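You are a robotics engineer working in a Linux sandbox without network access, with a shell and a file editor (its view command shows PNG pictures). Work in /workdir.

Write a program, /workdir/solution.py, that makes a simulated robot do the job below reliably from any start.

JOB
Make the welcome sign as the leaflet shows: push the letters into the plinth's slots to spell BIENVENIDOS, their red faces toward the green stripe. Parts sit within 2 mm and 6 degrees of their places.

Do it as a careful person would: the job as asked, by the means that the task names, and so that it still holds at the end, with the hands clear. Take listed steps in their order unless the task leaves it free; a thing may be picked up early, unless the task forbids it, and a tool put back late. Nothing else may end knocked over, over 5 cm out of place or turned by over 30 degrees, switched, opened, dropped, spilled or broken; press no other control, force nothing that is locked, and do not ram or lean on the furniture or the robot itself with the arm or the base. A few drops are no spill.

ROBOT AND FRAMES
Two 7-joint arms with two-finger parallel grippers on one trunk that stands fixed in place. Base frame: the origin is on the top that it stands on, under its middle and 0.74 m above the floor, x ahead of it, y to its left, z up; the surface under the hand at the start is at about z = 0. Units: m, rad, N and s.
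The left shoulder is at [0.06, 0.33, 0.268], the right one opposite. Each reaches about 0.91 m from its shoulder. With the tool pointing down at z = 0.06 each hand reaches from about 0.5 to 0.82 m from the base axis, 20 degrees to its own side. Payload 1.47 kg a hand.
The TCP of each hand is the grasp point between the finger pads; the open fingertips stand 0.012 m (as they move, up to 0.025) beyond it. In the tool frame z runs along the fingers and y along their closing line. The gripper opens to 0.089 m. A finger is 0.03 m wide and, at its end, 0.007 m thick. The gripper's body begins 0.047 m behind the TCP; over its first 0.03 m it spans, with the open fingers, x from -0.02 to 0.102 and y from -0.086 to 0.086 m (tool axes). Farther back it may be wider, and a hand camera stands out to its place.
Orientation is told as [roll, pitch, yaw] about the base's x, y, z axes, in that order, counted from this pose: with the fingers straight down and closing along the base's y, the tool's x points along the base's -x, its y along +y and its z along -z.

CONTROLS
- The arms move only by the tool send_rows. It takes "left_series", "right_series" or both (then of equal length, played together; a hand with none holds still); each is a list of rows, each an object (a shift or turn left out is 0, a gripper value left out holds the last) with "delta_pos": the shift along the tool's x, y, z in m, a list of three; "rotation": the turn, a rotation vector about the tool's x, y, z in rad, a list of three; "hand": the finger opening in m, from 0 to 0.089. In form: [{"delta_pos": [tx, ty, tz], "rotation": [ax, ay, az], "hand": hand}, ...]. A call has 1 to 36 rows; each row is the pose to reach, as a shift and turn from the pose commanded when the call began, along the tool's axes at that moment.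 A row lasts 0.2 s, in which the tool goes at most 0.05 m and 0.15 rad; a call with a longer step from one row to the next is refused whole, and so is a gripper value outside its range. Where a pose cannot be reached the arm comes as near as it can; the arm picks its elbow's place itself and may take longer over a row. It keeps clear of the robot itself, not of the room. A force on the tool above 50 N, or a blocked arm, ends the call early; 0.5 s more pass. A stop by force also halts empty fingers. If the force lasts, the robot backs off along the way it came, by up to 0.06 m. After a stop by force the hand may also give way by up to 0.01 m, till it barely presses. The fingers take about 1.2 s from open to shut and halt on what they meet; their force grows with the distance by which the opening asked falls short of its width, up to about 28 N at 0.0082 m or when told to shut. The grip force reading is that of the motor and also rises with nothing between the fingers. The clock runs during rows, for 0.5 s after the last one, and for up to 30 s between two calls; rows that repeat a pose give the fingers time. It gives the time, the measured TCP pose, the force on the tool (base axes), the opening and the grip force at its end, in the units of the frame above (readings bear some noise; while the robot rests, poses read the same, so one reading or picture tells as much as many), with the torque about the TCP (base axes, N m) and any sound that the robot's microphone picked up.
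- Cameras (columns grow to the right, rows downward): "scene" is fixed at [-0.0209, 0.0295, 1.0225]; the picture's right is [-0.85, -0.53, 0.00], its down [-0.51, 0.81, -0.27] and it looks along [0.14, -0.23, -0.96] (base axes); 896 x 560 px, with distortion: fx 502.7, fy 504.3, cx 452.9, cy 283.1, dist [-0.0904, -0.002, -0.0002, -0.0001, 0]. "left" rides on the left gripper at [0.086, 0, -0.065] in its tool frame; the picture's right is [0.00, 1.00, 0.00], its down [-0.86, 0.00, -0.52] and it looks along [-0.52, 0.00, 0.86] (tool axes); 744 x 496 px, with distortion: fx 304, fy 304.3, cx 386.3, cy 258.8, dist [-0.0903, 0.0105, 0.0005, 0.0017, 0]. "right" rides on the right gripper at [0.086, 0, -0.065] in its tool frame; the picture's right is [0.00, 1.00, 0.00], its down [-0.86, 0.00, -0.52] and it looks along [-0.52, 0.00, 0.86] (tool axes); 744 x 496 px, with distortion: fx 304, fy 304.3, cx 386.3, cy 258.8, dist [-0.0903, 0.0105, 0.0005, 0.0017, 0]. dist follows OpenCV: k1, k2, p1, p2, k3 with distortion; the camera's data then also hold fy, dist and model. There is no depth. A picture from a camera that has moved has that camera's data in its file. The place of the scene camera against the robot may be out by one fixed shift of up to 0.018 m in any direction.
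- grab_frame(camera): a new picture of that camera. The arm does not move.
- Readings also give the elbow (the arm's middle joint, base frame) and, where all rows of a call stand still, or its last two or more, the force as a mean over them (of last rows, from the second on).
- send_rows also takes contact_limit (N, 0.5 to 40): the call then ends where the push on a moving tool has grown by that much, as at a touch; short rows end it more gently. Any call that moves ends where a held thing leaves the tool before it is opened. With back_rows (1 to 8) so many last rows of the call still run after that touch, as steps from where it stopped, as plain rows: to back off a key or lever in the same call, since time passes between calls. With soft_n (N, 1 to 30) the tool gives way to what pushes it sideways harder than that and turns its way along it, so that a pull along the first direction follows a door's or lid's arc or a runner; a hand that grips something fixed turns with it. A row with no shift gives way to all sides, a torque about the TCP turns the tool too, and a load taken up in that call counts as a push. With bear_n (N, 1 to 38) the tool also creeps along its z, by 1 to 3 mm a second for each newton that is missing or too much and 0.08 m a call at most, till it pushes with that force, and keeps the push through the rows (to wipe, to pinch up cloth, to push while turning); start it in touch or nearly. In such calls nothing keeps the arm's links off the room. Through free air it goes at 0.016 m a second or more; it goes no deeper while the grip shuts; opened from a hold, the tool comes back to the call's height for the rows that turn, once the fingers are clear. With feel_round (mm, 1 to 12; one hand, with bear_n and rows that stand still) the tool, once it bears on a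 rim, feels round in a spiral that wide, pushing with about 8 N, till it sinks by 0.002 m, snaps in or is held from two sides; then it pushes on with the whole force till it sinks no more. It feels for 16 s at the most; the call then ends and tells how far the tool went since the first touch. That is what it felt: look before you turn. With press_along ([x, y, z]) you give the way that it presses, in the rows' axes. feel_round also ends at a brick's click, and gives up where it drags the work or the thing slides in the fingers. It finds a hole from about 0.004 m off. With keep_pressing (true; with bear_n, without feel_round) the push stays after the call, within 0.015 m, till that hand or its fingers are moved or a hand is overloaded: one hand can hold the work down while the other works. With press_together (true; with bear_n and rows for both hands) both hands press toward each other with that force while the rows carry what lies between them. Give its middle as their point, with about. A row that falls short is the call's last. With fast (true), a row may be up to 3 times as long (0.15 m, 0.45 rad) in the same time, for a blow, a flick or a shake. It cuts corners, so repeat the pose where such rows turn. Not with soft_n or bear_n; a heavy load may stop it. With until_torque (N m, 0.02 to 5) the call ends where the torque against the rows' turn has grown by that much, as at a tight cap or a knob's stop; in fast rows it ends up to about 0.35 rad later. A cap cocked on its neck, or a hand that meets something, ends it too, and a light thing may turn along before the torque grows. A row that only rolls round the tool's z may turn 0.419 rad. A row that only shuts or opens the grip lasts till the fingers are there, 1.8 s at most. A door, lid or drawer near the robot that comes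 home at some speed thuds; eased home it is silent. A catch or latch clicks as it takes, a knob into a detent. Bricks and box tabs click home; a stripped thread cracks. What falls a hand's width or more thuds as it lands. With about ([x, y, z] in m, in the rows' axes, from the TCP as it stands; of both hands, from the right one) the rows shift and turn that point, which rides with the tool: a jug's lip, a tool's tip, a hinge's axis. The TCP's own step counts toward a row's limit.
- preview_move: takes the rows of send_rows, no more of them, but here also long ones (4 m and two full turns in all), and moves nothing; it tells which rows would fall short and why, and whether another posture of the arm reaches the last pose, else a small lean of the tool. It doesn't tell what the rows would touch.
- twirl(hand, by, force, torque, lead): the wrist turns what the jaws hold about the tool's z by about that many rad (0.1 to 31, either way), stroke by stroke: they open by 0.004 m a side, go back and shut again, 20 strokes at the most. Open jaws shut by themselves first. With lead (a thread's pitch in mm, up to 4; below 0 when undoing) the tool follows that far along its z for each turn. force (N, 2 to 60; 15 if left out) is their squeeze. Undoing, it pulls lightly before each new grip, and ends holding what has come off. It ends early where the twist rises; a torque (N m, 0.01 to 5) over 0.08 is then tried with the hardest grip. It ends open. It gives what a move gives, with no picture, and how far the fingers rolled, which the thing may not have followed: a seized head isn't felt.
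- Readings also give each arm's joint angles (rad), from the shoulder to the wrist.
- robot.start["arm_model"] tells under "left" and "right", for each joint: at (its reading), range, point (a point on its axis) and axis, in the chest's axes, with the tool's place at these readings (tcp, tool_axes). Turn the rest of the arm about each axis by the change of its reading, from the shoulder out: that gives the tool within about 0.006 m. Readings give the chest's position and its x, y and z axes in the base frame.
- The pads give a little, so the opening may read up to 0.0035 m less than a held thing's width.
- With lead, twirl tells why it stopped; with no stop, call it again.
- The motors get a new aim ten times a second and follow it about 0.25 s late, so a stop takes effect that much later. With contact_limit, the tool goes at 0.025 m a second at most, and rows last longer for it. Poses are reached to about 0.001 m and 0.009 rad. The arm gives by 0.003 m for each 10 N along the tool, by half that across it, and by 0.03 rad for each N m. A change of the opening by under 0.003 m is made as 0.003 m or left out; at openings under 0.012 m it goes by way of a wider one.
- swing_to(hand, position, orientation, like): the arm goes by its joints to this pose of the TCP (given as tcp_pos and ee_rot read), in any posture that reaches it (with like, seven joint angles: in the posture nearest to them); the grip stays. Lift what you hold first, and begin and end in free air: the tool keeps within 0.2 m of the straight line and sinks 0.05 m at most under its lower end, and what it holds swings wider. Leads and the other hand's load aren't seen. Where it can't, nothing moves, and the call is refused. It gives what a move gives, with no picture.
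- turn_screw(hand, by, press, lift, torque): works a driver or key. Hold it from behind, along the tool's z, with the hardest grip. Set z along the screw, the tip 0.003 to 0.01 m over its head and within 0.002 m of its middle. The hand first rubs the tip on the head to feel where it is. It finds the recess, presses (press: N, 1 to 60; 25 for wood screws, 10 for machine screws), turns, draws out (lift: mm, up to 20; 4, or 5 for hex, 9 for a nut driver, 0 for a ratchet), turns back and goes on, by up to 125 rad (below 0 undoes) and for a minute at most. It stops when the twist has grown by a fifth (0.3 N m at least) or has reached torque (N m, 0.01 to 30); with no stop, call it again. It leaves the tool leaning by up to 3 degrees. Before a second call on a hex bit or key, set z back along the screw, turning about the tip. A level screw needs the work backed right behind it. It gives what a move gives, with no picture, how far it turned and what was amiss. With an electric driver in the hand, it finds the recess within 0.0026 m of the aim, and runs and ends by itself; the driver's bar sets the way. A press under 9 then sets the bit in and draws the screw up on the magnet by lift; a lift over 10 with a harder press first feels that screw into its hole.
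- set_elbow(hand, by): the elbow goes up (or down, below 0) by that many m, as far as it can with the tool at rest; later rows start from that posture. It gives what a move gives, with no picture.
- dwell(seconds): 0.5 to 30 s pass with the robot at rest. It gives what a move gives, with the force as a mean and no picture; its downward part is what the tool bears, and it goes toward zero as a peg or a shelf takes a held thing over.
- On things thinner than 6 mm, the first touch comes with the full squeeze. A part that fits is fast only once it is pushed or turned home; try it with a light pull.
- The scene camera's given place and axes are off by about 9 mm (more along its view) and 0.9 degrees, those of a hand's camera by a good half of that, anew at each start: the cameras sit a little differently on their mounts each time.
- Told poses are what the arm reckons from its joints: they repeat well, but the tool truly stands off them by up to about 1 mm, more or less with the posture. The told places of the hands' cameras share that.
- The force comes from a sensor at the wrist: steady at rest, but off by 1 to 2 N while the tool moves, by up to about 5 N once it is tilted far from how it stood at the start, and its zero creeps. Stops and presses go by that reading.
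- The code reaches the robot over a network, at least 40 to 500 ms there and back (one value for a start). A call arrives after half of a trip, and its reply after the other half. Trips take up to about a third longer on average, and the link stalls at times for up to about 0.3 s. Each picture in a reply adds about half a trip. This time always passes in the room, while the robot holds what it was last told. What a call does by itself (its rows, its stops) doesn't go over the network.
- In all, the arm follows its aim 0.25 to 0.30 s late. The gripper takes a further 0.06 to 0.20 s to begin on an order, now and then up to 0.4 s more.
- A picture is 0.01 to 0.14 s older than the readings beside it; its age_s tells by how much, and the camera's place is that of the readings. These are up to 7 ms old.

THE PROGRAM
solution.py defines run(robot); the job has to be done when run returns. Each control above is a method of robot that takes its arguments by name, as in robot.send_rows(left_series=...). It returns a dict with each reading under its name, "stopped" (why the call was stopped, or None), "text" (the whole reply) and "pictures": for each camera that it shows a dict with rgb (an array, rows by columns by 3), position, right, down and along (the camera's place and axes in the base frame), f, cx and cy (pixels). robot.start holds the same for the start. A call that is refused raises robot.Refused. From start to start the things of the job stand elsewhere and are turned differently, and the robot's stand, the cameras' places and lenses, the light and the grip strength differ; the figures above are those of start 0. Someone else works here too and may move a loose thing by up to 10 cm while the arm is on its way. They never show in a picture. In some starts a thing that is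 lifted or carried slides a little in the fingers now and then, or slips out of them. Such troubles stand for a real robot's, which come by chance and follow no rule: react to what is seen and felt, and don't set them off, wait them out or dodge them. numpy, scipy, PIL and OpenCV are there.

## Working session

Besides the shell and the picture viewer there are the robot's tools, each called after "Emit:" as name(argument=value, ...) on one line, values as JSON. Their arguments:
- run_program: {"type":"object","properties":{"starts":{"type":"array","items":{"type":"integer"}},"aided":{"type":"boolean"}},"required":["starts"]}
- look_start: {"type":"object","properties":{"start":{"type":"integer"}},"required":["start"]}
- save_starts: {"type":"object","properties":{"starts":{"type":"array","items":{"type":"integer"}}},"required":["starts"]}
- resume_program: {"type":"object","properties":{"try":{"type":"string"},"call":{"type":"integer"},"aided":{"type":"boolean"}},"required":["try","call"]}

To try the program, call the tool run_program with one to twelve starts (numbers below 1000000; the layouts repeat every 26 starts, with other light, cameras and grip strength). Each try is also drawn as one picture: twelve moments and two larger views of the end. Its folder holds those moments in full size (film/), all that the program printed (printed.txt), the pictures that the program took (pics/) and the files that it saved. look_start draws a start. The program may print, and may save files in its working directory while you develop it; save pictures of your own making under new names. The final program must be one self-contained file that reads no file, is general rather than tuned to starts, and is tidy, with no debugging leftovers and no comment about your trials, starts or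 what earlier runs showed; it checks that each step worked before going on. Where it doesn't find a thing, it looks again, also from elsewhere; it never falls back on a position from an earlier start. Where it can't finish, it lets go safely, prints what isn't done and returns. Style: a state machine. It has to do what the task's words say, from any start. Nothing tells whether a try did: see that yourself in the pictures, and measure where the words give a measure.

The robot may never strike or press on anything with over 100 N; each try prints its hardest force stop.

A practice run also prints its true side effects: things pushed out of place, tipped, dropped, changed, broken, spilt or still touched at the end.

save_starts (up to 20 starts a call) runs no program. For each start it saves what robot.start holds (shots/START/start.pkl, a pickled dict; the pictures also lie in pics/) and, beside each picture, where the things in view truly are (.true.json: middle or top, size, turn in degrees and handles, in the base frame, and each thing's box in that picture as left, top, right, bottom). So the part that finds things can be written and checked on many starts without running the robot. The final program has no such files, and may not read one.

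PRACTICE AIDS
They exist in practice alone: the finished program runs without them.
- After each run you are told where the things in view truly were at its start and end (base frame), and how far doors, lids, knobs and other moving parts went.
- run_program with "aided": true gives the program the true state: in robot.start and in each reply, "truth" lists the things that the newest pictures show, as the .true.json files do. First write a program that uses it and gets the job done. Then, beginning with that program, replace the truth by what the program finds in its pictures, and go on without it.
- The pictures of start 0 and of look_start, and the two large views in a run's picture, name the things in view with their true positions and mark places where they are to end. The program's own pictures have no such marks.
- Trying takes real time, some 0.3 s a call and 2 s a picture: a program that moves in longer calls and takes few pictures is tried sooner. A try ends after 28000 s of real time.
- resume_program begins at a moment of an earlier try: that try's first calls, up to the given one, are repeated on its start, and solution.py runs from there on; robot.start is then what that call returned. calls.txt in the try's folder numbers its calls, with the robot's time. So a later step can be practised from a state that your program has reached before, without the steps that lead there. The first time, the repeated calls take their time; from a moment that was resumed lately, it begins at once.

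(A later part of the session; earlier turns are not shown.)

```bash
cd /workdir/dev; cat src/h_job.py
```

```text
# ---------------------------------------------------------------------------------------------
# The job
# ---------------------------------------------------------------------------------------------

ASIDE = 0.022                   # the plinth's top is plain this far from the slots
HOME_WITHIN = 0.0012
NEARLY_HOME = 0.004             # so deep in its slot, a letter stands by itself
SLOT_TRIES = np.array([(0, 0), (0, 0), (1.3, 0), (-1.3, 0), (0, 0.9), (0, -0.9), (2.6, 0), (-2.6, 0)]) / 1000
MOST_SETBACKS = 40
MOST_FUMBLES = 3                # with one grip; then the letter is put down and taken afresh

# Where the hands look for the plinth and the racks: the hand and the middle of its view along the bench.
LOOKOUTS = (("left", 0.15), ("right", -0.5), ("right", -0.2), ("left", -0.1), ("left", 0.3), ("right", -0.65))
SEARCH_SPOTS = lattice((0.12, 0.32), np.arange(-0.6, 0.4, 0.22), [0]).reshape(-1, 3)


class State(Enum):
    WITHDRAW = auto()
    FIND_PLINTH = auto()
    CALIBRATE = auto()
    TAKE_STOCK = auto()
    CHOOSE = auto()
    PICK = auto()
    CARRY = auto()
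    APPROACH = auto()
    GAUGE = auto()
    INSERT = auto()
    RELEASE = auto()
    PRESS = auto()
    RECOVER = auto()
    FIND_LEAFLET = auto()
    SEARCH = auto()
    GATHER = auto()
    DRAG = auto()
    HAND_OVER = auto()
    LAY_DOWN = auto()
    INSPECT = auto()
    GIVE_UP = auto()
    FINISH = auto()
    DONE = auto()


AFTER_SETBACK = {State.GIVE_UP: State.FINISH, State.FINISH: State.DONE}


# A way to take a letter from its rack: with which hand, how it is then held, from which posture, and how good that is.
Pickup = namedtuple("Pickup", "letter hand hold posture merit")


def lookout_views(y):
    return [view((x, y, 0), 0, np.radians(25), distance) for x in (0.17, 0.22, 0.27) for distance in (0.33, 0.29)]


class SignMaker:
    """The state machine.  Each state is a method of the same name that returns the next state."""

    def __init__(self, robot):
        self.cell = Cell(robot)
        self.space = self.cell.space
        self.arm = self.cell.arms["left"]       # the arm at work
        self.plinth = None
        self.calibrated = set()
        self.racks = []
        self.stock = []                         # the letters that stand in the racks
        self.empty = list(range(len(WORD)))     # the slots still to be filled, in their order
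        self.vouched = set()                    # the slots whose letters were found home from close by
        self.letter = None                      # the letter that is being fetched or held
        self.hold = None                        # its pose in the tool's frame while it is held
        self.loose = False                      # whether it has come to lie somewhere on the bench
        self.pickup = None                      # how it is to be taken from its rack
        self.setbacks = 0
        self.fumbles = 0                        # the setbacks since a letter was last gripped or put home

    def run(self):
        state = State.WITHDRAW
        while state is not State.DONE:
            if self.setbacks > MOST_SETBACKS and state not in (State.GIVE_UP, State.FINISH):
                state = State.GIVE_UP
            self.space.variety = 0.003 * min(self.fumbles, 3)
            try:
                NOTE("==", state.name)
                state = getattr(self, state.name.lower())()
            except (Setback, ValueError, IndexError, cv2.error) as setback:
                self.note_setback(f"{state.name}: {setback}")
                state = AFTER_SETBACK.get(state, State.RECOVER)

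    # ----- Helpers -----

    def note_setback(self, what):
        print(what)
        self.setbacks += 1
        self.fumbles += 1

    def engage(self, hand):
        """Gives the bench to one arm."""
        self.arm = self.cell.arms[hand]
        self.arm.other.park()
        return self.arm

    def slot(self):
        """The pose of the next letter when it is home."""
        return seat(self.plinth, SLOT_X[self.empty[0]])

    def beside_slot(self, height, hold=None):
        """The tool's pose with the letter this high over its slot, and off it on the side away from the robot."""
        place = self.slot() @ pose((0, ASIDE * np.sign(self.plinth[0, 1]), height))
        return place @ inverse(self.hold if hold is None else hold)

    def putting_postures(self, hand, hold):
        aside, home = self.beside_slot(TAB_LENGTH, hold), self.slot() @ inverse(hold)
        return self.space.working_postures(hand, (hovering(aside), aside, home, hovering(home)), PARKED)

    def holds_letter(self):
        return self.arm.gap > THICKNESS - 0.004

    def placed(self):
        """The letters that are home, by their slots."""
        return {slot: Letter(GLYPHS[name], seat(self.plinth, SLOT_X[slot]))
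                for slot, name in enumerate(WORD) if slot not in self.empty}

    def boxes(self, leaflet=True):
        """What is known to stand on the bench."""
        letters = [letter_box(*letter) for letter in self.stock + list(self.placed().values())]
        return fixture_boxes(self.plinth, self.racks) + letters + [easel_box(self.space.easel)] * leaflet

    def take(self, hold, place):
        """Notes that the working hand has gripped the letter at this place, about as intended."""
        self.hold = slipped(hold, slide_between(hold, inverse(self.arm.tool) @ place))
        self.loose, self.fumbles = False, 0

    def let_go(self):
        """Notes that the letter is no longer held and has to be looked for under the hand."""
        self.letter = self.letter._replace(place=self.arm.tool @ self.hold)
        self.hold, self.loose = None, True

    def note_home(self):
        """Notes that the letter stands in its slot, and returns the slot's number."""
        self.loose, self.fumbles = False, 0
        return self.empty.pop(0)

    def part_hands(self):
        """Takes the idle hand away from a hand-over."""
        idle = self.arm.other
        if apart(idle.tool, self.arm.tool)[0] < STAND_OFF:
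            idle.grip(max(idle.gap + 0.016, OPENING))
            idle.go(backed(idle.aim, STAND_OFF))
            idle.grip(OPENING)
        idle.park()

    def note_plinth(self, plinth):
        self.plinth = plinth
        corners = apply(plinth, [(*corner, 0) for corner in rectangle(0, 0, PLINTH_LENGTH, PLINTH_WIDTH)])
        self.space.far_side = max(self.space.far_side, corners[:, 0].max())

    # ----- Survey -----

    def withdraw(self):
        """Half shuts the hands, and brings one that is over the leaflet up and back toward its shoulder."""
        for arm in self.cell.arms.values():
            arm.grip(OPENING)
            too_far = arm.tool[0, 3] - 0.3
            if too_far > 0:
                arm.go(raised(arm.aim, max(0.36 - arm.aim[2, 3], 0)))
                homeward = (link_frames(arm.hand, arm.joints)[0, 0, :3, 3] - arm.aim[:3, 3]) * (1, 1, 0)
                arm.go(shifted(arm.aim, homeward * too_far / -homeward[0] - 0.03 * UP))
        return State.FIND_PLINTH

    def find_plinth(self):
        """Looks along the bench for the plinth; with a letter in a hand, by that hand's camera alone."""
        for hand, y in LOOKOUTS:
            arm = self.engage(hand) if self.hold is None else self.arm
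            picture = arm.look_from(lookout_views(y))
            found = picture and guess_plinth([picture], self.empty)
            if found is not None:
                self.note_plinth(found)
                return State.CALIBRATE if self.hold is None else State.CARRY
        raise Setback("the plinth is not to be seen")

    def calibrate(self):
        """Finds how each hand's camera truly sits, by looking at the plinth from several sides."""
        for hand in ("right", "left"):
            if hand in self.calibrated:
                continue
            arm, pictures = self.engage(hand), []
            nearer = np.sign(self.plinth[1, 0]) * (0.09 if hand == "left" else 0.02)
            spots = apply(self.plinth, [(nearer + x, 0, 0) for x in np.linspace(-0.06, 0.06, 4)])
            for heading in np.radians((0, 90, 180, -90)):
                spots = spots[::-1]
                picture = len(pictures) < 3 and arm.look_from(view(spot, heading) for spot in spots)
                if picture:
                    pictures.append(picture)
            result = len(pictures) > 1 and calibrate(pictures, arm.gap, self.empty)
            if not result:
                raise Setback(f"the {hand} camera's pictures of the plinth do not agree")
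            arm.mount, self.plinth = result
            NOTE("mount", arm.mount[:3, 3], turn_of(arm.mount), self.plinth[:2, 3])
            self.calibrated.add(hand)
        return State.TAKE_STOCK

    def take_stock(self):
        """Finds the racks and reads their letters: from the robot's side, and if some are missing from the far side."""
        wanted = [WORD[slot] for slot in self.empty]
        for far_side in (False, True):
            readings = []
            for hand, y in LOOKOUTS:
                picture = self.engage(hand).look_from(lookout_views(y))
                for rack in guess_racks(picture) if picture else ():
                    if all(apart(rack, reading.place)[0] > 0.06 for reading in readings):
                        readings += self.read_rack(rack, picture, far_side)
                self.stock = spell(readings, wanted)
                if len(self.stock) == len(wanted):
                    return State.CHOOSE
        self.note_setback("Not all letters are to be seen in the racks.")
        return State.CHOOSE

    def read_rack(self, rack, first_picture, far_side):
        """The readings of a rack's slots from closer by; none if it is no rack with letters."""
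        if rack[0, 1] < 0:
            rack = rack @ HALF_TURN
        heading = np.arctan2(rack[1, 1], rack[0, 1])
        middle = rack[:3, 3] + LETTER_HEIGHT / 2 * UP
        pictures = [first_picture]
        for turn, slant, back in ((0, 35, 0), (0, 45, 0.03)) + ((np.pi, 35, 0),) * far_side:
            pictures.append(self.arm.look_from(
                view(middle - back * rack[:3, 1], heading + turn + aside, np.radians(slant - less), distance)
                for less in (0, 7, 14) for aside in (0, -0.3, 0.3) for distance in (0.23, 0.26)))
        pictures = [picture for picture in pictures if picture]
        rack = fit_rack(pictures, rack, 0.01) if len(pictures) > 1 else None
        if rack is None:
            return []
        readings = [read_slot(pictures, seat(rack, x, y)) for x, y in RACK_SLOTS]
        NOTE("rack", rack[:2, 3], *["%s %.2f %.2f" % (list(GLYPHS)[r.likeness.argmax()], r.likeness.max(), np.diff(np.sort(r.likeness))[-1]) for r in readings])
        if max(reading.likeness.max() for reading in readings) < LEGIBLE:
            return []
        self.racks = [known for known in self.racks if apart(known, rack)[0] > 0.1] + [rack]
        return readings

    # ----- One letter -----

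    def pickups(self, letters):
        """The ways to take one of these letters that suit both its rack and its slot."""
        for arm, lean in product(self.cell.arms.values(), LEANS):
            hold = usual_hold(letters[0].glyph, lean)
            puts, put_room = self.putting_postures(arm.hand, hold)
            for letter in letters if len(puts) else ():
                grasp = letter.place @ inverse(hold)
                picks, pick_room = self.space.working_postures(arm.hand, (hovering(grasp), grasp), PARKED, WHOLE_HAND)
                if len(picks):
                    onward = (self.space.merit(put_room) - detour(picks[:, None], puts)).max(axis=1)
                    merit = self.space.merit(pick_room) + onward - detour(picks, arm.joints) / 2 - 0.025 * abs(lean)
                    yield Pickup(letter, arm.hand, hold, picks[merit.argmax()], merit.max())

    def choose(self):
        """Settles on the best way to fetch the next letter; after setbacks, on the next best ones in turn."""
        if not self.empty:
            return State.INSPECT
        glyph = GLYPHS[WORD[self.empty[0]]]
        letters = [letter for letter in self.stock if letter.glyph is glyph]
        if not letters:
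            self.letter, self.loose = Letter(glyph, self.slot()), True
            return State.FIND_LEAFLET
        options = sorted(self.pickups(letters), key=lambda pickup: -pickup.merit)
        if not options:
            self.stock = [letter for letter in self.stock if letter is not letters[0]]
            self.letter, self.loose = letters[0], True
            raise Setback(f"no arm can bring the {glyph.name} to its slot in one go")
        self.pickup = options[self.fumbles % len(options)]
        self.letter = self.pickup.letter
        NOTE("choose", glyph.name, self.fumbles, [(o.hand[0], round(slide_between(usual_hold(glyph), o.hold)[2] * 57.3), round(o.merit * 1000)) for o in options[:6]])
        self.engage(self.pickup.hand)
        return State.PICK

    def pick(self):
        arm, (glyph, place), hold = self.arm, self.letter, self.pickup.hold
        arm.travel(self.pickup.posture)
        rack = min(self.racks, key=lambda known: apart(known, place)[0])
        seen = fit_rack([arm.look()], rack, 0.0015)
        if seen is not None:
            place = seen @ inverse(rack) @ place
        elif not self.fumbles:
            raise Setback("the rack is not where it was")
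        grasp = place @ inverse(hold)
        arm.go(raised(grasp, 0.04))
        arm.go(grasp, 0.01, contact_limit=8)
        arm.grip(0.0)
        if not self.holds_letter():
            raise Setback(f"the {glyph.name} is not in the fingers")
        self.stock = [letter for letter in self.stock if letter is not self.letter]
        self.take(hold, place)
        arm.go(raised(grasp, 0.02), 0.005)
        arm.go(hovering(grasp))
        return State.CARRY

    def carry(self):
        arm = self.arm
        joints = arm.best_of(*self.putting_postures(arm.hand, self.hold))
        if joints is None:
            raise Setback(f"the {arm.hand} arm does not reach the slot")
        arm.travel(joints)
        return State.APPROACH

    def plinth_picture(self):
        """A picture from where the hand is, by which the plinth's pose is made exact; None if it is not there."""
        picture = self.arm.look()
        seen = fit_plinth(picture, self.plinth, self.empty)
        if seen is None:
            self.note_setback("The plinth is not where it was.")
            self.arm.rise(HOVER_HEIGHT)
            return None
        self.plinth = seen
        return picture

    def approach(self):
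        """Looks from over the plinth where it is and how far the letter has sagged, and goes down beside the slot."""
        self.arm.go(self.beside_slot(0.09), contact_limit=8)
        picture = self.plinth_picture()
        if picture is None:
            return State.FIND_PLINTH
        sag = slide_between(self.hold, estimate_hold(picture, self.hold, self.letter.glyph))[1]
        NOTE("spread", np.round(outline_spread(picture, self.hold, self.letter.glyph) * 125, 1), "sag", round(sag * 1000, 1))
< truncated lines 321-422 >
...vidences = []
            for heading in np.radians((30, 0, -30))[::1 if self.arm.tool[1, 3] < ahead[1] else -1]:
                picture = self.arm.look_from(
                    view(ahead, heading + aside, np.radians(slant), distance)
                    for slant, aside, distance in product((50, 40, 30), (0, -0.15, 0.15), (0.3, 0.34, 0.26)))
                if picture:
                    evidences.append(Evidence(picture, self.boxes(leaflet=False), OPENING))
            if len(evidences) > 1:
                self.space.leaflet = find_leaflet(evidences, pose((ahead[0] - 0.08, ahead[1], 0), -np.pi / 2 * UP))
        return State.SEARCH

    def look_around(self, spot, count, slant, distance):
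        """The evidence of so many pictures of a spot, each from another side."""
        evidences = []
        for hand in (self.arm.hand, self.arm.other.hand):
            arm = self.engage(hand)
            heading = np.arctan2(-arm.tool[1, 0], -arm.tool[0, 0])
            for turn in np.arange(count) * 2 * np.pi / count:
                picture = arm.look_from(
                    view(spot, heading + turn + aside, slant + lean, distance + more) for more, lean, aside
                    in product((0, 0.05), (0, -0.2, 0.2), (0, -0.4, 0.4, -0.8, 0.8)))
                if picture:
                    evidences.append(Evidence(picture, self.boxes(), OPENING))
            if len(evidences) > 1:
                break
        return evidences

    def is_lost_letter(self, found, evidences):
        """Whether the pictures bear out a find, and do not clearly speak for another letter."""
        rivals = (locate(evidences, glyph, apply(found.place, LETTER_MIDDLE), self.space.rng)
                  for glyph in GLYPHS.values() if glyph is not self.letter.glyph)
        return found.votes > 100 and found.denied < 0.2 and all(rival.votes < 1.1 * found.votes for rival in rivals)

    def search(self):
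        """Looks for the loose letter where it was last known to be, then all over the bench."""
        glyph, last = self.letter.glyph, apply(self.letter.place, LETTER_MIDDLE) * (1, 1, 0)
        for spot in [last] + sorted(SEARCH_SPOTS, key=lambda other: np.linalg.norm(other - last)):
            evidences = self.look_around(spot, 2, CLEAR_SIGHT, 0.29)
            for likely in likely_spots(evidences, spot, 0.25):
                found = locate(evidences, glyph, likely, self.space.rng)
                NOTE("rough", likely, apply(found.place, LETTER_MIDDLE), found[1:])
                if found.votes < 40 or found.denied > 0.3:
                    continue
                middle = apply(found.place, LETTER_MIDDLE)
                closer = self.look_around(middle, 3, np.radians(30), 0.22)
                found = locate(closer + evidences, glyph, middle, self.space.rng)
                NOTE("close", len(closer), apply(found.place, LETTER_MIDDLE), found[1:], np.round(found.place[2, :3], 2))
                if self.is_lost_letter(found, closer + evidences):
                    self.letter = Letter(glyph, levelled(found.place))
                    distance, angle = apart(self.slot(), found.place)
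                    if distance > 0.002 or angle > np.radians(6):
                        return State.GATHER
                    self.vouched.add(self.note_home())
                    return State.CHOOSE
        print(f"The {glyph.name} is nowhere to be seen.")
        return State.GIVE_UP

    def plan_gathering(self, glyph, place):
        """The best grasp of a loose letter, with the arm, its posture and the state that follows; or None."""
        puts = {hand: len(self.putting_postures(hand, usual_hold(glyph))[0]) > 0 for hand in HANDS}
        options = []
        for grasp in clear_grasps(glyph, place, self.boxes()):
            usual, passable = is_usual(grasp.hold, glyph), can_hand_over(grasp.hold, glyph)
            for arm in self.cell.arms.values():
                if usual and puts[arm.hand]:
                    bonus, onward = 0.02, State.CARRY
                elif passable and puts[arm.other.hand]:
                    bonus, onward = 0.01, State.HAND_OVER
                else:
                    bonus, onward = 0, State.LAY_DOWN
                options.append((grasp.worth + bonus + 0.001 * (arm is self.arm), grasp, arm, onward))
        for _, grasp, arm, onward in sorted(options, key=lambda option: -option[0]):
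            tool = place @ inverse(grasp.hold)
            near = shifted(tool, -0.03 * grasp.way)
            starts, clearances = self.space.working_postures(arm.hand, (hovering(near), near, tool), PARKED, WHOLE_HAND)
            joints = arm.best_of(starts, clearances - 0.003)
            if joints is not None:
                return grasp, arm, joints, onward
        return None

    def gather(self):
        """Picks the loose letter up, however it lies."""
        glyph, place = self.letter
        plan = self.plan_gathering(glyph, place)
        if plan is None:
            return State.DRAG
        grasp, arm, joints, onward = plan
        tool = place @ inverse(grasp.hold)
        near = shifted(tool, -0.03 * grasp.way)
        NOTE("gather", arm.hand, onward.name, grasp[1:], apply(inverse(grasp.hold), 0.024 * UP) * 1000, grasp.hold[2, :3])
        self.engage(arm.hand).travel(joints)
        arm.grip(grasp.opening)
        arm.go(near, contact_limit=8)
        arm.reach(tool, 0.004, contact_limit=4)
        if apart(arm.tool, tool)[0] > 0.004:
            raise Setback(f"the fingers do not get round the {glyph.name}")
        arm.grip(0.0)
        if abs(arm.gap - grasp.width) > 0.0045:
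            raise Setback(f"the {glyph.name} is not in the fingers")
        self.take(grasp.hold, place)
        arm.go(near, 0.006)
        arm.go(hovering(near))
        return onward

    def possible_drags(self):
        """The ways to drag the loose letter, each as the arm, its posture, the tool's pose and the shift."""
        boxes, hand = self.boxes(), hull_points(gripper_boxes(np.eye(4), 0))
        presses = [(arm, tool) for tool in pressing_tools(*self.letter) for arm in self.cell.arms.values()
                   if box_distance(apply(tool, hand), boxes).min() > LEAST_ROOM
                   and len(self.space.working_postures(arm.hand, (hovering(tool), tool), PARKED, WHOLE_HAND)[0])]
        for shift in dragging_shifts(*self.letter, boxes):
            for arm, tool in presses:
                if passes(apply(tool, hand), shift, boxes, LEAST_ROOM):
                    way = (hovering(tool), tool, shifted(tool, shift), hovering(shifted(tool, shift)))
                    starts, clearances = self.space.working_postures(arm.hand, way, PARKED, WHOLE_HAND)
                    joints = arm.best_of(starts, clearances - 0.003)
                    if joints is not None:
                        yield arm, joints, tool, shift
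                        break

    def plan_dragging(self):
        """A drag after which the loose letter can be gripped, or else the one that promises most; or None."""
        (glyph, place), drags = self.letter, list(islice(self.possible_drags(), 8))
        freeing = (drag for drag in drags if self.plan_gathering(glyph, shifted(place, drag[-1])))
        return next(freeing, drags[0] if drags else None)

    def drag(self):
        """Draws a letter that cannot be gripped where it lies into the open, under the fingertips."""
        glyph, place = self.letter
        plan = self.plan_dragging()
        if plan is None:
            print(f"No hand can get at the {glyph.name}.")
            return State.GIVE_UP
        self.note_setback(f"The {glyph.name} has to be drawn into the open.")
        arm, joints, tool, shift = plan
        NOTE("drag", arm.hand, tool[:3, 3], tool[:3, 2], shift)
        self.engage(arm.hand).travel(joints)
        arm.grip(0.0)
        arm.go(raised(tool, 0.012), contact_limit=8)
        if arm.reach(raised(tool, -0.006), 0.001, contact_limit=3):
            raise Setback(f"the fingertips did not meet the {glyph.name}")
        arm.reach(raised(arm.aim, -0.0015))
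        arm.reach(shifted(arm.aim, shift), 0.005, contact_limit=10)
        self.letter = Letter(glyph, shifted(place, (arm.tool[:3, 3] - tool[:3, 3]) * (1, 1, 0)))
        arm.rise(HOVER_HEIGHT)
        arm.grip(OPENING)
        return State.SEARCH

    def taking_postures(self, place, giver):
        """The idle arm's postures from which it can go in and take a letter from the giver's posture."""
        hand, tool = self.arm.other.hand, place @ inverse(usual_hold(self.letter.glyph))
        starts, clearances = self.space.working_postures(hand, (backed(tool, STAND_OFF), tool), None)
        return starts, np.minimum(clearances, self.space.clearance(hand, starts, giver)) if len(starts) else clearances

    def plan_meeting(self):
        """The posture in which the working arm holds the letter out to the other one; or None."""
        for place in meeting_places(self.arm.hand, self.hold):
            tool = place @ inverse(self.hold)
            starts, clearances = self.space.working_postures(self.arm.hand, (tool, backed(tool, STAND_OFF)), PARKED, 0)
            joints = self.arm.best_of(starts, clearances - 0.01)
            if joints is not None and (self.taking_postures(place, joints)[1] > 0.012).any():
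                return joints
        return None

    def hand_over(self):
        """Holds the letter out by its foot, so that the other hand can take it the usual way."""
        giver, taker, glyph = self.arm, self.arm.other, self.letter.glyph
        joints = self.plan_meeting()
        if joints is None:
            raise Setback("the hands cannot meet")
        giver.travel(joints)
        evidence = Evidence(giver.look(), self.boxes(), giver.gap)
        expected = np.tile(giver.tool @ self.hold, (12, 1, 1))
        found = settle([evidence], glyph, expected, HELD_STAGES, self.space.rng, giver.tool)
        NOTE("held", found[1:], (inverse(giver.tool @ self.hold) @ found.place)[:3, 3] * 1000, np.degrees(turn_of(inverse(giver.tool @ self.hold) @ found.place)), apply(found.place, LETTER_MIDDLE))
        if found.denied > 0.25 or not can_hand_over(inverse(giver.tool) @ found.place, glyph):
            raise Setback(f"the {glyph.name} sits badly in the fingers")
        self.hold, hold = inverse(giver.tool) @ found.place, usual_hold(glyph)
        joints = taker.best_of(*self.taking_postures(found.place, giver.joints))
        if joints is None:
            raise Setback("the hands cannot meet")
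        tool = found.place @ inverse(hold)
        taker.travel(joints)
        taker.go(backed(tool, 0.05))
        taker.go(tool, 0.008, contact_limit=5)
        taker.grip(0.0)
        if abs(taker.gap - THICKNESS) > 0.003:
            raise Setback(f"the {taker.hand} hand did not get the {glyph.name}")
        self.arm = taker
        self.take(hold, found.place)
        self.part_hands()
        return State.CARRY

    def plan_laying(self):
        """The tool's pose that sets the held letter down, and the posture over it."""
        arm, options = self.arm, []
        for tool in laying_tools(self.letter.glyph, self.hold, arm.gap, self.boxes()):
            way = (hovering(tool), tool, backed(tool, 0.05), hovering(backed(tool, 0.05)))
            starts, clearances = self.space.working_postures(arm.hand, way, PARKED, WHOLE_HAND)
            if (clearances > 0.006).any():
                merit = arm.merit(starts, clearances - 0.006) - 0.0002 * len(options)
                options.append((merit.max(), tool, starts[merit.argmax()]))
                if len(options) > 3:
                    break
        if not options:
            raise Setback("there is no free place on the bench")
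        return max(options, key=lambda option: option[0])[1:]

    def set_down(self):
        arm, (tool, joints) = self.arm, self.plan_laying()
        arm.travel(joints)
        arm.go(raised(tool, 0.035))
        arm.reach(raised(tool, -0.008), 0.003, contact_limit=3)
        arm.go(raised(arm.aim, 0.001))
        arm.grip(min(arm.gap + 0.016, WIDEST))
        self.let_go()
        arm.go(backed(arm.aim, 0.05), 0.01)
        arm.rise(HOVER_HEIGHT)
        arm.grip(OPENING)

    def lay_down(self):
        """Puts down a letter that is held the wrong way, to pick it up afresh."""
        self.note_setback(f"The {self.letter.glyph.name} has to be put down and gripped afresh.")
        self.set_down()
        return State.FIND_LEAFLET

    # ----- The end -----

    def face_picture(self, place):
        """A picture of the red side of a place on the plinth, with the plinth's pose in it; or None."""
        heading = np.arctan2(place[1, 1], place[0, 1])
        views = [view(apply(place, LETTER_MIDDLE), heading + aside, np.radians(slant), distance)
                 for aside, slant, distance in product((0, -0.4, 0.4), (45, 38, 30), (0.23, 0.2, 0.26))]
        for hand in (self.arm.hand, self.arm.other.hand):
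            picture = self.engage(hand).look_from(views)
            if picture:
                seen = fit_plinth(picture, self.plinth, self.empty)
                return picture, guess_plinth([picture], self.empty) if seen is None else seen
        return None, None

    def inspect(self):
        """Looks at the red side of the sign.  A letter that is not seen to be home is treated as a lost one."""
        doubtful = [slot for slot in range(len(WORD)) if slot not in self.vouched]
        for slot in sorted(doubtful, key=lambda other: abs(SLOT_X[other])):
            if slot not in doubtful:
                continue
            picture, plinth = self.face_picture(self.placed()[slot].place)
            if plinth is not None:
                self.note_plinth(plinth)
                doubtful = [other for other in doubtful if not stands_at(picture, *self.placed()[other])]
            if slot in doubtful:
                self.letter, self.loose = self.placed()[slot], True
                self.empty.append(slot)
                raise Setback(f"the {WORD[slot]} is not seen to be home")
        print("The sign is done.")
        return State.FINISH

    def give_up(self):
        """Tells what is not done, and puts down what the hand holds."""
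        missing = ", ".join(f"the {WORD[slot]} in slot {slot + 1}" for slot in self.empty)
        print("Not done:", missing or "the last look at the sign")
        self.clear_hands()
        if self.hold is not None:
            self.set_down()
        return State.FINISH

    def finish(self):
        """Brings both hands clear."""
        if self.hold is not None:
            self.arm.reach(raised(self.arm.aim, -self.arm.aim[2, 3]), 0.006, contact_limit=3)
            self.arm.grip(min(self.arm.gap + 0.016, WIDEST))
        self.arm.rise(HOVER_HEIGHT)
        for arm in (self.arm, self.arm.other):
            arm.park()
        return State.DONE


def run(robot):
    SignMaker(robot).run()
```

```bash
cd /workdir/dev; cat src/f5_grasps.py src/g_arm.py
```

```text
# ---------------------------------------------------------------------------------------------
# Gripping a loose letter, handing it over and laying it down
# ---------------------------------------------------------------------------------------------

WIDEST = 0.089
STAND_OFF = 0.12                # how far a hand stands back from a hand-over
LEAST_ROOM = 0.0037
MOST_LEAN = np.radians(48)

# The letter's pose in the tool's frame, the finger opening before and in the grip, the way in, and how good it is.
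Grasp = namedtuple("Grasp", "hold opening width way worth")


def hull_points(boxes):
    """Points on the faces of some boxes."""
    points = []
    for frame, half, _ in boxes:
        grid = lattice(*(np.linspace(-1, 1, int(size / 0.005) + 2) for size in half))
        points.append(apply(frame, grid[abs(grid).max(axis=-1) == 1] * half))
    return np.vstack(points)


def frame_with(origin, y, z):
    result = pose(origin)
    result[:3, :3] = np.column_stack((np.cross(y, z), y, z))
    return result


def pinches(glyph):
    """Where a letter can be pinched: the axis, the middle and the width, in its own frame."""
    shoulders = glyph.loops[0][glyph.loops[0][:, 1] > 0.04, 0]
    return ([(0, 0.003 * UP, 2 * glyph.half_width), (0, 0.052 * UP, np.ptp(shoulders)),
             (2, LETTER_MIDDLE, LETTER_HEIGHT + TAB_LENGTH)]
            + [(1, height * UP, THICKNESS) for height in (0.008, 0.03, 0.053)])


def pinching_tools(place, axis, middle, width):
    """Poses of the tool that pinch a letter there from above, each with how firm its bite is."""
    closing, middle, tip = place[:3, axis], apply(place, middle), fingertip(width)
    down = unit(closing * closing[2] - UP)
    shifts, depths = (-0.011, -0.006, 0, 0.006, 0.011), (0.002, 0.0035, 0.007, 0.014)
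    for sense, lean, shift, depth in product((1, -1), np.radians(np.arange(-45, 46, 15)), shifts, depths):
        tool = frame_with(middle, sense * closing, down) @ pose(turn=(0, lean, 0)) @ pose((shift, 0, -tip))
        tool = shifted(tool, down * (depth + shift * np.sin(lean) - FINGER_WIDTH / 2 * abs(np.sin(lean))))
        x, _, z = apply(inverse(tool), middle)
        bite = min(FINGER_WIDTH / 2 - abs(x), tip - z)
        if bite > 0.0005:
            yield tool, 0.8 * min(bite, 0.006) - 0.1 * abs(x)


def clear_grasps(glyph, place, boxes):
    """The grasps of a loose letter with which the gripper misses the bench and the boxes."""
    usual = place @ inverse(usual_hold(glyph))
    groups = [(width, pinching_tools(place, axis, middle, width)) for axis, middle, width in pinches(glyph)]
    groups.append((THICKNESS, [(usual @ pose((-ahead, 0, 0)), 0.008 - ahead / 4) for ahead in (0, 0.004)]))
    boxes = [near for near in boxes if box_distance(apply(place, LETTER_MIDDLE), [near]) < 0.2]
    for width, tools in groups:
        openings = [min(width + 2 * play, WIDEST) for play in (0.006, 0.003)]
        shut, *opened = (hull_points(gripper_boxes(np.eye(4), gap)) for gap in [width] + openings)

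        def room(tool, points):
            points = apply(raised(tool, 0.003), points)
            return points[:, 2].min() if points[:, 2].min() < LEAST_ROOM else box_distance(points, boxes).min()

        for tool, firmness in tools:
            hold, lean = inverse(tool) @ place, np.arccos(np.clip(-tool[2, 2], -1, 1))
            too_deep = apply(hold, glyph.corners)[:, 2].min() < -0.028
            if lean > MOST_LEAN or too_deep or room(tool, shut) < LEAST_ROOM:
                continue
            for opening, points in zip(openings, opened):
                spare = room(tool, points)
                if spare > LEAST_ROOM:
                    worth = firmness + (opening - width) / 4 + min(spare, 0.008) / 2 - 0.004 * lean
                    yield Grasp(hold, opening, width, unit(tool[:3, 1] * tool[2, 1] - UP), worth)
                    break


def pressing_tools(glyph, place):
    """Poses of the shut hand with the lowest edge of its fingertips on a loose letter, the upright ones first."""
    surface = surface_of(glyph, 0.003)
    points = apply(place, surface.points[unit(surface.areas) @ place[2, :3] > 0.6])
    spots = [points[np.linalg.norm(points - anchor, axis=1).argmin()]
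             for anchor in apply(raised(place, 0.02), np.outer((0.025, 0, 0.055), UP))]
    for lean, spot, yaw in product(np.radians((0, 20, -20, 40, -40)), spots, np.radians(np.arange(0, 360, 30))):
        yield tool_pose(spot, (0, lean, yaw)) @ pose((np.sign(lean) * FINGER_WIDTH / 2, 0, -fingertip(0)))


def passes(points, shift, boxes, room):
    """Whether some points keep this much room from the boxes all along a shift."""
    shares = np.linspace(1, 0, int(np.linalg.norm(shift) / 0.012) + 2)
    return all(box_distance(points + share * shift, boxes).min() > room for share in shares)


def dragging_shifts(glyph, place, boxes):
    """Level shifts on which a loose letter meets nothing; first those that end in the open, away from the robot."""
    corners = apply(raised(place, 0.004), surface_of(glyph, 0.005).points)
    walls = [wall for wall in boxes if wall.frame[2, 3] + wall.half[2] > corners[:, 2].min()]
    posts = np.array([SHOULDER, apply(MIRROR, SHOULDER), MAST[0, :3]])[:, :2]
    headings, options = np.radians(np.arange(0, 360, 15)), []
    for heading, length in product(headings, (0.02, 0.04, 0.07, 0.11, 0.16)):
        shift = length * np.array([np.cos(heading), np.sin(heading), 0])
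        if (corners + shift)[:, 0].min() > 0.03 and passes(corners, shift, walls, -0.004):
            room = np.minimum(box_distance(corners + shift, walls), 0.03)
            reach = np.linalg.norm(posts - (corners.mean(axis=0) + shift)[:2], axis=1).min()
            options.append((room.min() + room.mean() + min(reach, 0.18) - 0.15 * length, shift))
    return [shift for _, shift in sorted(options, key=lambda option: -option[0])]


def is_usual(hold, glyph):
    """Whether a letter that is held so can go into the plinth."""
    turn = turn_of(hold @ inverse(usual_hold(glyph)))
    along, down, _ = slide_between(usual_hold(glyph, turn[1]), hold)
    return np.linalg.norm(turn) < MOST_TILT and abs(along) < 0.0055 and abs(down) < 0.016


def can_hand_over(hold, glyph):
    """Whether the hand's camera sees a face of a letter that is held so, and the other hand can take it as usual."""
    eye = apply(inverse(hold), CAMERA_ON_TOOL) - LETTER_MIDDLE
    if abs(hold[1, 0]) < 0.95 or abs(unit(eye)[1]) < 0.4 or apply(inverse(hold), 0.024 * UP)[2] > 0.02:
        return False
    giver = gripper_boxes(inverse(hold), 2 * glyph.half_width)
    taker = hull_points(gripper_boxes(inverse(usual_hold(glyph)), OPENING))
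    return box_distance(taker, giver).min() > 0.004 and box_distance(taker, giver[-3:]).min() > 0.025


def meeting_places(giver, hold):
    """Poses of a held letter between the arms, at which each hand leans toward it from its own side."""
    giving, taking = hold[2, :3], -UP
    own = frame_with((0, 0, 0), unit(giving - taking), unit(giving + taking))
    toward = frame_with((0, 0, 0), (0, 1 if giver == "right" else -1, 0), -UP)
    for height, pitch, yaw, x in product((0.22, 0.27), (0, -0.35), (0, 0.4, -0.4), (0.25, 0.21, 0.29)):
        yield pose((x, 0, height), (0, pitch, yaw)) @ toward @ inverse(own)


def free_spots(boxes):
    """Spots on the bench with room for a letter: first those that are roomy and between the arms."""
    spots = lattice(np.arange(0.1, 0.42, 0.01), np.arange(-0.68, 0.3, 0.01), [0]).reshape(-1, 3)
    room = np.minimum(box_distance(spots, boxes), 0.06)
    worth = np.where(room > 0.03, room - 0.1 * np.linalg.norm(spots - (0.27, 0, 0), axis=1), -1)
    while worth.max() > -1:
        spot = spots[worth.argmax()]
        worth[np.linalg.norm(spots - spot, axis=1) < 0.04] = -1
        yield spot


def laying_tools(glyph, hold, width, boxes):
    """Poses of the tool that set a held letter on a free part of the bench.

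    One that is held from its top is stood on its tab, any other is leant so that it comes to lie flat.
    """
    pointing = hold[2, :3]
    rests = [-UP] if pointing[2] < -0.7 else [(0, side, 0) for side in (1, -1) if side * pointing[1] > -0.3]
    ways = []
    for rest in rests:
        turn = unit(np.cross(pointing, rest)) * min(np.arccos(min(pointing @ rest, 1)), np.pi / 6)
        down = apply(pose(turn=turn), pointing)
        tool = inverse(frame_with((0, 0, 0), unit(np.cross(down, (1, 0.1, 0.1))), -down)) @ inverse(hold)
        letter = apply(tool @ hold, glyph.corners)
        points = np.vstack((letter, hull_points(gripper_boxes(tool, min(width + 0.016, WIDEST)))))
        centring = pose(-np.append(letter.mean(axis=0)[:2], points[:, 2].min()))
        ways.append((centring @ tool, apply(centring, points)))
    for spot, yaw, (tool, points) in product(free_spots(boxes), np.radians(np.arange(0, 360, 45)), ways):
        placing = pose(spot, yaw * UP)
        if box_distance(apply(placing, points), boxes).min() > 0.012:
            yield placing @ tool


# ---------------------------------------------------------------------------------------------
# Moving the arms
# ---------------------------------------------------------------------------------------------

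ROW_SHIFT, ROW_TURN, MOST_ROWS = 0.03, 0.12, 36
PARKED = np.array([-2.3, -0.1, 0, 2.0, 0, 1.25, 0.8])       # swung back, out of the other arm's way
CAMERA_ON_TOOL = np.array([0.086, 0, -0.065])
CLEAR_SIGHT = np.radians(15)    # the hand's camera sees past the fingers at this angle to them


class Setback(Exception):
    """A step did not work."""


def view(target, heading, slant=CLEAR_SIGHT, distance=0.25):
    """The tool's pose from which its camera sees the target, looking along heading at slant from straight down."""
    tool = tool_pose((0, 0, 0), (0, CLEAR_SIGHT - slant, heading))
    sight = np.array([np.sin(slant) * np.cos(heading), np.sin(slant) * np.sin(heading), -np.cos(slant)])
    return shifted(tool, target - distance * sight - apply(tool, CAMERA_ON_TOOL))


class Cell:
    """The robot with its newest readings, its two arms and the space they share."""

    def __init__(self, robot):
        self.robot = robot
        self.readings = dict(robot.start)
        self.space = Space()
        self.arms = {hand: Arm(self, hand) for hand in HANDS}

    def call(self, control, **arguments):
        try:
            reply = getattr(self.robot, control)(**arguments)
        except self.robot.Refused as refusal:
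            raise Setback(f"{control} was refused: {refusal}") from None
        self.readings.update(reply)
        return reply


class Arm:
    def __init__(self, cell, hand):
        self.cell = cell
        self.hand = hand
        self.mount = None           # the camera's pose in the tool's frame
        self.aim = self.tool        # the pose last commanded
        self.perch = self.tool      # where the last swing ended, in free air

    def reading(self, name):
        return np.array(self.cell.readings[f"{self.hand}_{name}"], float)

    @property
    def tool(self):
        return tool_pose(self.reading("tcp_pos"), self.reading("ee_rot"))

    @property
    def joints(self):
        return self.reading("joint angles")

    @property
    def gap(self):
        return float(self.reading("finger_gap"))

    @property
    def other(self):
        return self.cell.arms[other_hand(self.hand)]

    def look(self):
        """A picture, taken when the arm has come to rest."""
        self.cell.call("dwell", seconds=0.5)
        data = self.cell.call("grab_frame", camera=self.hand)["pictures"][self.hand]
        if self.mount is None:
            self.mount = inverse(self.tool) @ told_camera(data)
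        return Picture(data, self.tool, self.mount)

    def send(self, rows, **options):
        return self.cell.call("send_rows", **{f"{self.hand}_series": rows}, **options)

    def reach(self, target, step=ROW_SHIFT, **options):
        """Moves the tool straight toward a pose.  Returns whether it got there."""
        move = inverse(self.aim) @ target
        shift, turn = move[:3, 3], turn_of(move)
        count = int(np.clip(np.ceil(max(np.linalg.norm(shift) / step, np.linalg.norm(turn) / ROW_TURN)), 1, MOST_ROWS))
        reply = self.send([{"delta_pos": (shift * k / count).tolist(), "rotation": (turn * k / count).tolist()}
                           for k in range(1, count + 1)], **options)
        distance, angle = apart(self.tool, target)
        arrived = not reply["stopped"] and distance < 0.004 and angle < 0.04
        self.aim = target if arrived else self.tool
        return arrived

    def go(self, target, step=ROW_SHIFT, **options):
        """Moves the tool straight to a pose."""
        if not self.reach(target, step, **options):
            raise Setback(f"the {self.hand} hand was stopped short")

    def rise(self, height):
        """Lifts the tool to about this height: straight up, or else back to where it came down from."""
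        self.reach(raised(self.aim, max(height - self.aim[2, 3], 0)))
        if self.tool[2, 3] < height - 0.02 and not self.reach(self.perch, contact_limit=8):
            raise Setback(f"the {self.hand} hand does not come up")
        self.aim = self.tool

    def bear(self, force, **options):
        self.send([{}] * 6, bear_n=force, **options)
        self.aim = self.tool

    def grip(self, opening):
        self.send([{"hand": opening}])

    def swing(self, joints, splits=2):
        """Swings to a posture; in halves, and at last by rows, where the controller finds no way."""
        target = tool_at(self.hand, joints)
        angles = Rotation.from_matrix(target[:3, :3] @ TOOL_DOWN).as_euler("xyz")
        try:
            reply = self.cell.call("swing_to", hand=self.hand, position=target[:3, 3].tolist(),
                                   orientation=angles.tolist(), like=joints.tolist())
        except Setback:
            if splits:
                self.swing((self.joints + joints) / 2, splits - 1)
                self.swing(joints, splits - 1)
            else:
                self.go(target)
            return
        if reply["stopped"] or apart(self.tool, target)[0] > 0.005:
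            self.aim = self.tool
            raise Setback(f"the {self.hand} arm was stopped on its way")
        self.aim = self.perch = target

    def travel(self, joints):
        """Swings to a posture by a clear way, which is planned afresh where the controller has left it."""
        if abs(joints - self.joints).max() < 0.01:
            return
        for _ in range(4):
            route = self.cell.space.route(self.hand, self.joints, joints, self.other.joints)
            while route:
                via = route.pop(0)
                self.swing(via)
                if not route:
                    return
                if abs(via - self.joints).max() > 0.25:
                    break
        raise Setback(f"the {self.hand} arm has no clear way")

    def park(self):
        if abs(self.joints - PARKED).max() > 0.3:
            self.travel(PARKED)

    def merit(self, candidates, clearances):
        """How good some postures are: far from everything and near to the present one."""
        return self.cell.space.merit(clearances) - detour(candidates, self.joints) - (clearances <= 0)

    def best_of(self, candidates, clearances):
        """The best of some postures; None if none is clear."""
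        return candidates[self.merit(candidates, clearances).argmax()] if (clearances > 0).any() else None

    def posture_for(self, tool, other):
        candidates = postures(self.hand, tool)
        candidates = candidates[abs(candidates[:, 2]) < 1.7]
        return self.best_of(candidates, self.cell.space.clearance(self.hand, candidates, other) - 0.004)

    def look_from(self, views):
        """A picture from the first of these poses that the arm can take; None if it can take none."""
        for tool in views:
            joints = self.posture_for(tool, self.other.joints)
            if joints is not None:
                self.travel(joints)
                return self.look()
        return None
```

```bash
cd /workdir/dev; sed -n 312,428p src/h_job.py; cat src/f3_hold.py
```

```text
    def approach(self):
        """Looks from over the plinth where it is and how far the letter has sagged, and goes down beside the slot."""
        self.arm.go(self.beside_slot(0.09), contact_limit=8)
        picture = self.plinth_picture()
        if picture is None:
            return State.FIND_PLINTH
        sag = slide_between(self.hold, estimate_hold(picture, self.hold, self.letter.glyph))[1]
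        NOTE("spread", np.round(outline_spread(picture, self.hold, self.letter.glyph) * 125, 1), "sag", round(sag * 1000, 1))
        if not self.arm.reach(self.beside_slot(TAB_LENGTH + 0.005 + max(sag, 0)), contact_limit=4):
            self.arm.go(raised(self.arm.aim, 0.005))
        return State.GAUGE

    def gauge(self):
        """Rests the tab on the plinth beside the slot, to feel and see how the letter sits in the fingers."""
        arm, glyph = self.arm, self.letter.glyph
        if arm.reach(self.beside_slot(TAB_LENGTH - 0.008), 0.001, contact_limit=3) or not self.holds_letter():
            raise Setback("the tab did not touch the plinth")
        picture = self.plinth_picture()
        if picture is None:
            return State.FIND_PLINTH
        NOTE("spread", np.round(outline_spread(picture, self.hold, glyph) * 125, 1))
        self.hold = estimate_hold(picture, self.hold, glyph, resting=True)
        NOTE("hold", slide_between(usual_hold(glyph), self.hold) * (1000, 1000, 57))
        if abs(slide_between(usual_hold(glyph), self.hold)[2]) > MOST_TILT:
            raise Setback(f"the {glyph.name} has turned in the fingers")
        arm.go(self.beside_slot(TAB_LENGTH + 0.008))
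        return State.INSERT

    def shortfall(self):
        """How far the held letter is above home."""
        return (self.arm.tool @ self.hold)[2, 3] - self.slot()[2, 3]

    def push_letter(self, force):
        """Pushes the held letter toward its tab, giving way to the sides."""
        self.arm.bear(force, soft_n=2, press_along=(-self.hold[:3, 2]).tolist())

    def insert(self):
        """Lowers the tab into the slot, trying a little to each side if need be, and pushes the letter home."""
        arm = self.arm
        for offset in SLOT_TRIES:
            home = self.slot() @ pose((*offset, 0)) @ inverse(self.hold)
            arm.go(raised(home, TAB_LENGTH + 0.008), contact_limit=4)
            arm.reach(raised(home, -0.002), 0.002, contact_limit=5)
            NOTE("short", round(self.shortfall() * 1000, 1), apply(inverse(self.slot()) @ arm.tool @ self.hold, (0, 0, -0.012))[:2] * 1000)
            if self.shortfall() < TAB_LENGTH - 0.001:
                self.push_letter(10)
            if self.shortfall() < TAB_LENGTH - 0.003:
                break
            arm.rise(arm.tool[2, 3] + 0.009)
        for force in (15, 20):
            if HOME_WITHIN < self.shortfall() < TAB_LENGTH - 0.003:
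                self.push_letter(force)
        NOTE("seated", round(self.shortfall() * 1000, 1), apply(inverse(self.slot()) @ arm.tool @ self.hold, (0, 0, -0.006))[:2] * 1000)
        if not -2 * HOME_WITHIN < self.shortfall() < NEARLY_HOME or not self.holds_letter():
            raise Setback(f"the {self.letter.glyph.name} does not go home")
        return State.RELEASE

    def release(self):
        is_home = self.shortfall() < HOME_WITHIN
        self.arm.grip(OPENING)
        self.let_go()
        if is_home:
            self.note_home()
        self.arm.rise(HOVER_HEIGHT)
        return State.CHOOSE if is_home else State.PRESS

    def press(self):
        """Presses on the top of a letter that may not be quite home, and feels how high it stands."""
        arm, glyph = self.arm, self.letter.glyph
        home = raised(self.slot() @ inverse(usual_hold(glyph)), LETTER_HEIGHT - GRIP_HEIGHT + fingertip(0))
        arm.grip(0.0)
        arm.go(raised(home, 0.012), contact_limit=8)
        arm.reach(raised(home, -0.003), 0.001, contact_limit=4)
        arm.bear(12)
        NOTE("pressed", (arm.tool[2, 3] - home[2, 3]) * 1000)
        if abs(arm.tool[2, 3] - home[2, 3]) > HOME_WITHIN:
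            raise Setback(f"the {glyph.name} does not stand home")
        self.note_home()
        arm.rise(HOVER_HEIGHT)
        arm.grip(OPENING)
        return State.CHOOSE

    # ----- After a setback -----

    def clear_hands(self):
        """Brings the hands up and apart, wherever a step has left them."""
        arm = self.arm
        if self.hold is not None and not self.holds_letter():
            self.let_go()
        if self.hold is None:
            arm.grip(min(max(arm.gap + 0.006, OPENING), WIDEST))
        self.part_hands()
        arm.rise(HOVER_HEIGHT)

    def recover(self):
        """Goes on from what the working hand holds."""
        self.clear_hands()
        if self.hold is not None:
            hopeful = is_usual(self.hold, self.letter.glyph) and self.fumbles < MOST_FUMBLES
            return State.CARRY if hopeful else State.LAY_DOWN
        self.arm.grip(OPENING)
        if self.loose:
            return State.FIND_LEAFLET
        return State.FIND_PLINTH if self.empty else State.INSPECT

    def find_leaflet(self):
        """Finds where the leaflet truly stands, so that the hands may search and work beside it."""
        if self.space.leaflet is None:
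            ahead = np.array([self.space.far_side + 0.17, self.plinth[1, 3], 0.15])
            evidences = []
            for heading in np.radians((30, 0, -30))[::1 if self.arm.tool[1, 3] < ahead[1] else -1]:
                picture = self.arm.look_from(
                    view(ahead, heading + aside, np.radians(slant), distance)
                    for slant, aside, distance in product((50, 40, 30), (0, -0.15, 0.15), (0.3, 0.34, 0.26)))
                if picture:
                    evidences.append(Evidence(picture, self.boxes(leaflet=False), OPENING))
# ---------------------------------------------------------------------------------------------
# A letter in the fingers.  Its hold is its pose in the tool's frame.  It is gripped from above by its
# faces, with the hand's camera ahead of it in reading direction.
# ---------------------------------------------------------------------------------------------

OPENING = 0.03
GRIP_HEIGHT = 0.051             # of the TCP over the letter's foot
LEANS = np.radians((0, 7, -7, 14, -14))     # of the hand, where it has to keep off the robot's columns
MOST_TILT = 0.35                # of a letter in the fingers, if it is to go into its slot
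PIVOT = 0.02                    # beyond the TCP: a pushed letter turns between the fingertips
SLIDE_SPREADS = np.array([0.0012, 0.005, 0.025])


def usual_hold(glyph, lean=0.0):
    """The hold of a hand that leans so far ahead; off the letter's middle if need be, to miss the letter before it."""
    behind = FINGER_WIDTH / 2 + max(-lean, 0) * (LETTER_HEIGHT - GRIP_HEIGHT + PIVOT)
    ahead = max(behind + 0.0025 - glyph.half_width, 0)
    return slipped(inverse(pose((ahead, 0, GRIP_HEIGHT), (np.pi, 0, 0))), (0, 0, lean))


def slipped(hold, slide):
    """The hold after a slide between the pads: along the tool's x, along its z and about its y."""
    return pose((slide[0], 0, slide[1] + PIVOT), (0, slide[2], 0)) @ raised(hold, -PIVOT)


def slide_between(before, after):
    step = raised(after, -PIVOT) @ inverse(raised(before, -PIVOT))
    return np.array([step[0, 3], step[2, 3], turn_of(step)[1]])


def rim_bearings(eye, hold, glyph):
    """The angles under which the hand's camera, at eye in the tool's frame, sees a held letter's corners."""
    x, _, z = (apply(hold, on_side(glyph.rim, 0)) - eye).T
    return np.arctan2(z, -x), np.hypot(x, z)


def outline_spread(picture, hold, glyph):
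    """How far, in rad, a held letter's dark outline reaches beyond what is expected, at its top and at its foot.

    Where an end of the outline does not show against its background, that is infinite.
    """
    eye = picture.mount[:3, 3]
    corners, distances = rim_bearings(eye, hold, glyph)
    beyond = np.arange(-np.ptp(corners) / 2, 0.2, 0.0008)
    spread = np.full(2, np.inf)
    for end, (sense, corner) in enumerate(((-1, corners.argmin()), (1, corners.argmax()))):
        scan = corners[corner] + sense * beyond
        arc = eye[::2] + distances[corner] * np.column_stack((-np.cos(scan), np.sin(scan)))
        light = np.mean([picture.colours_at(apply(picture.tool, on_side(arc, side)))[:, :2]
                         for side in (-0.3, 0, 0.3)], axis=(0, 2))
        lit = np.flatnonzero(np.minimum(light[:-12], light[12:]) > 0.24)
        if len(lit) and 20 <= lit[0] < len(light) - 30:
            near = np.arange(max(lit[0] - 60, 12), lit[0] + 12)     # a soft shadow may lie between edge and light
            sharpest = near[((light[near + 5] - light[near - 5]) / (light[near + 5] + 0.15)).argmax()]
            edge = slice(sharpest - 10, sharpest + 12)
            rising = np.maximum.accumulate(light[edge])
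            spread[end] = np.interp((rising[0] + rising[-1]) / 2, rising, beyond[edge])
    return spread


def estimate_hold(picture, hold, glyph, resting=False):
    """The hold that explains the letter's outline in a picture, and maybe that it is resting on the plinth."""
    spread = outline_spread(picture, hold, glyph)

    def outline(slide):
        corners = rim_bearings(picture.mount[:3, 3], slipped(hold, slide), glyph)[0]
        return np.array([-corners.min(), corners.max()])

    def errors(slide):
        top, foot = np.where(np.isfinite(spread), outline(slide) - outline(np.zeros(3)) - spread, 0) / (0.005, 0.003)
        along, down, turn = slide / SLIDE_SPREADS
        found = [foot, along, *np.arcsinh((top, down, turn))]       # these three are at times far off
        if resting:
            lowest = apply(picture.tool @ slipped(hold, slide), on_side(glyph.rim, 0))[:, 2].min()
            found.append((lowest - PLINTH_HEIGHT) / 0.0004)
        return found

    fits = [least_squares(errors, (0, sag, 0), x_scale=SLIDE_SPREADS) for sag in (0.0, 0.02)]
    return slipped(hold, min(fits, key=lambda result: result.cost).x)
```

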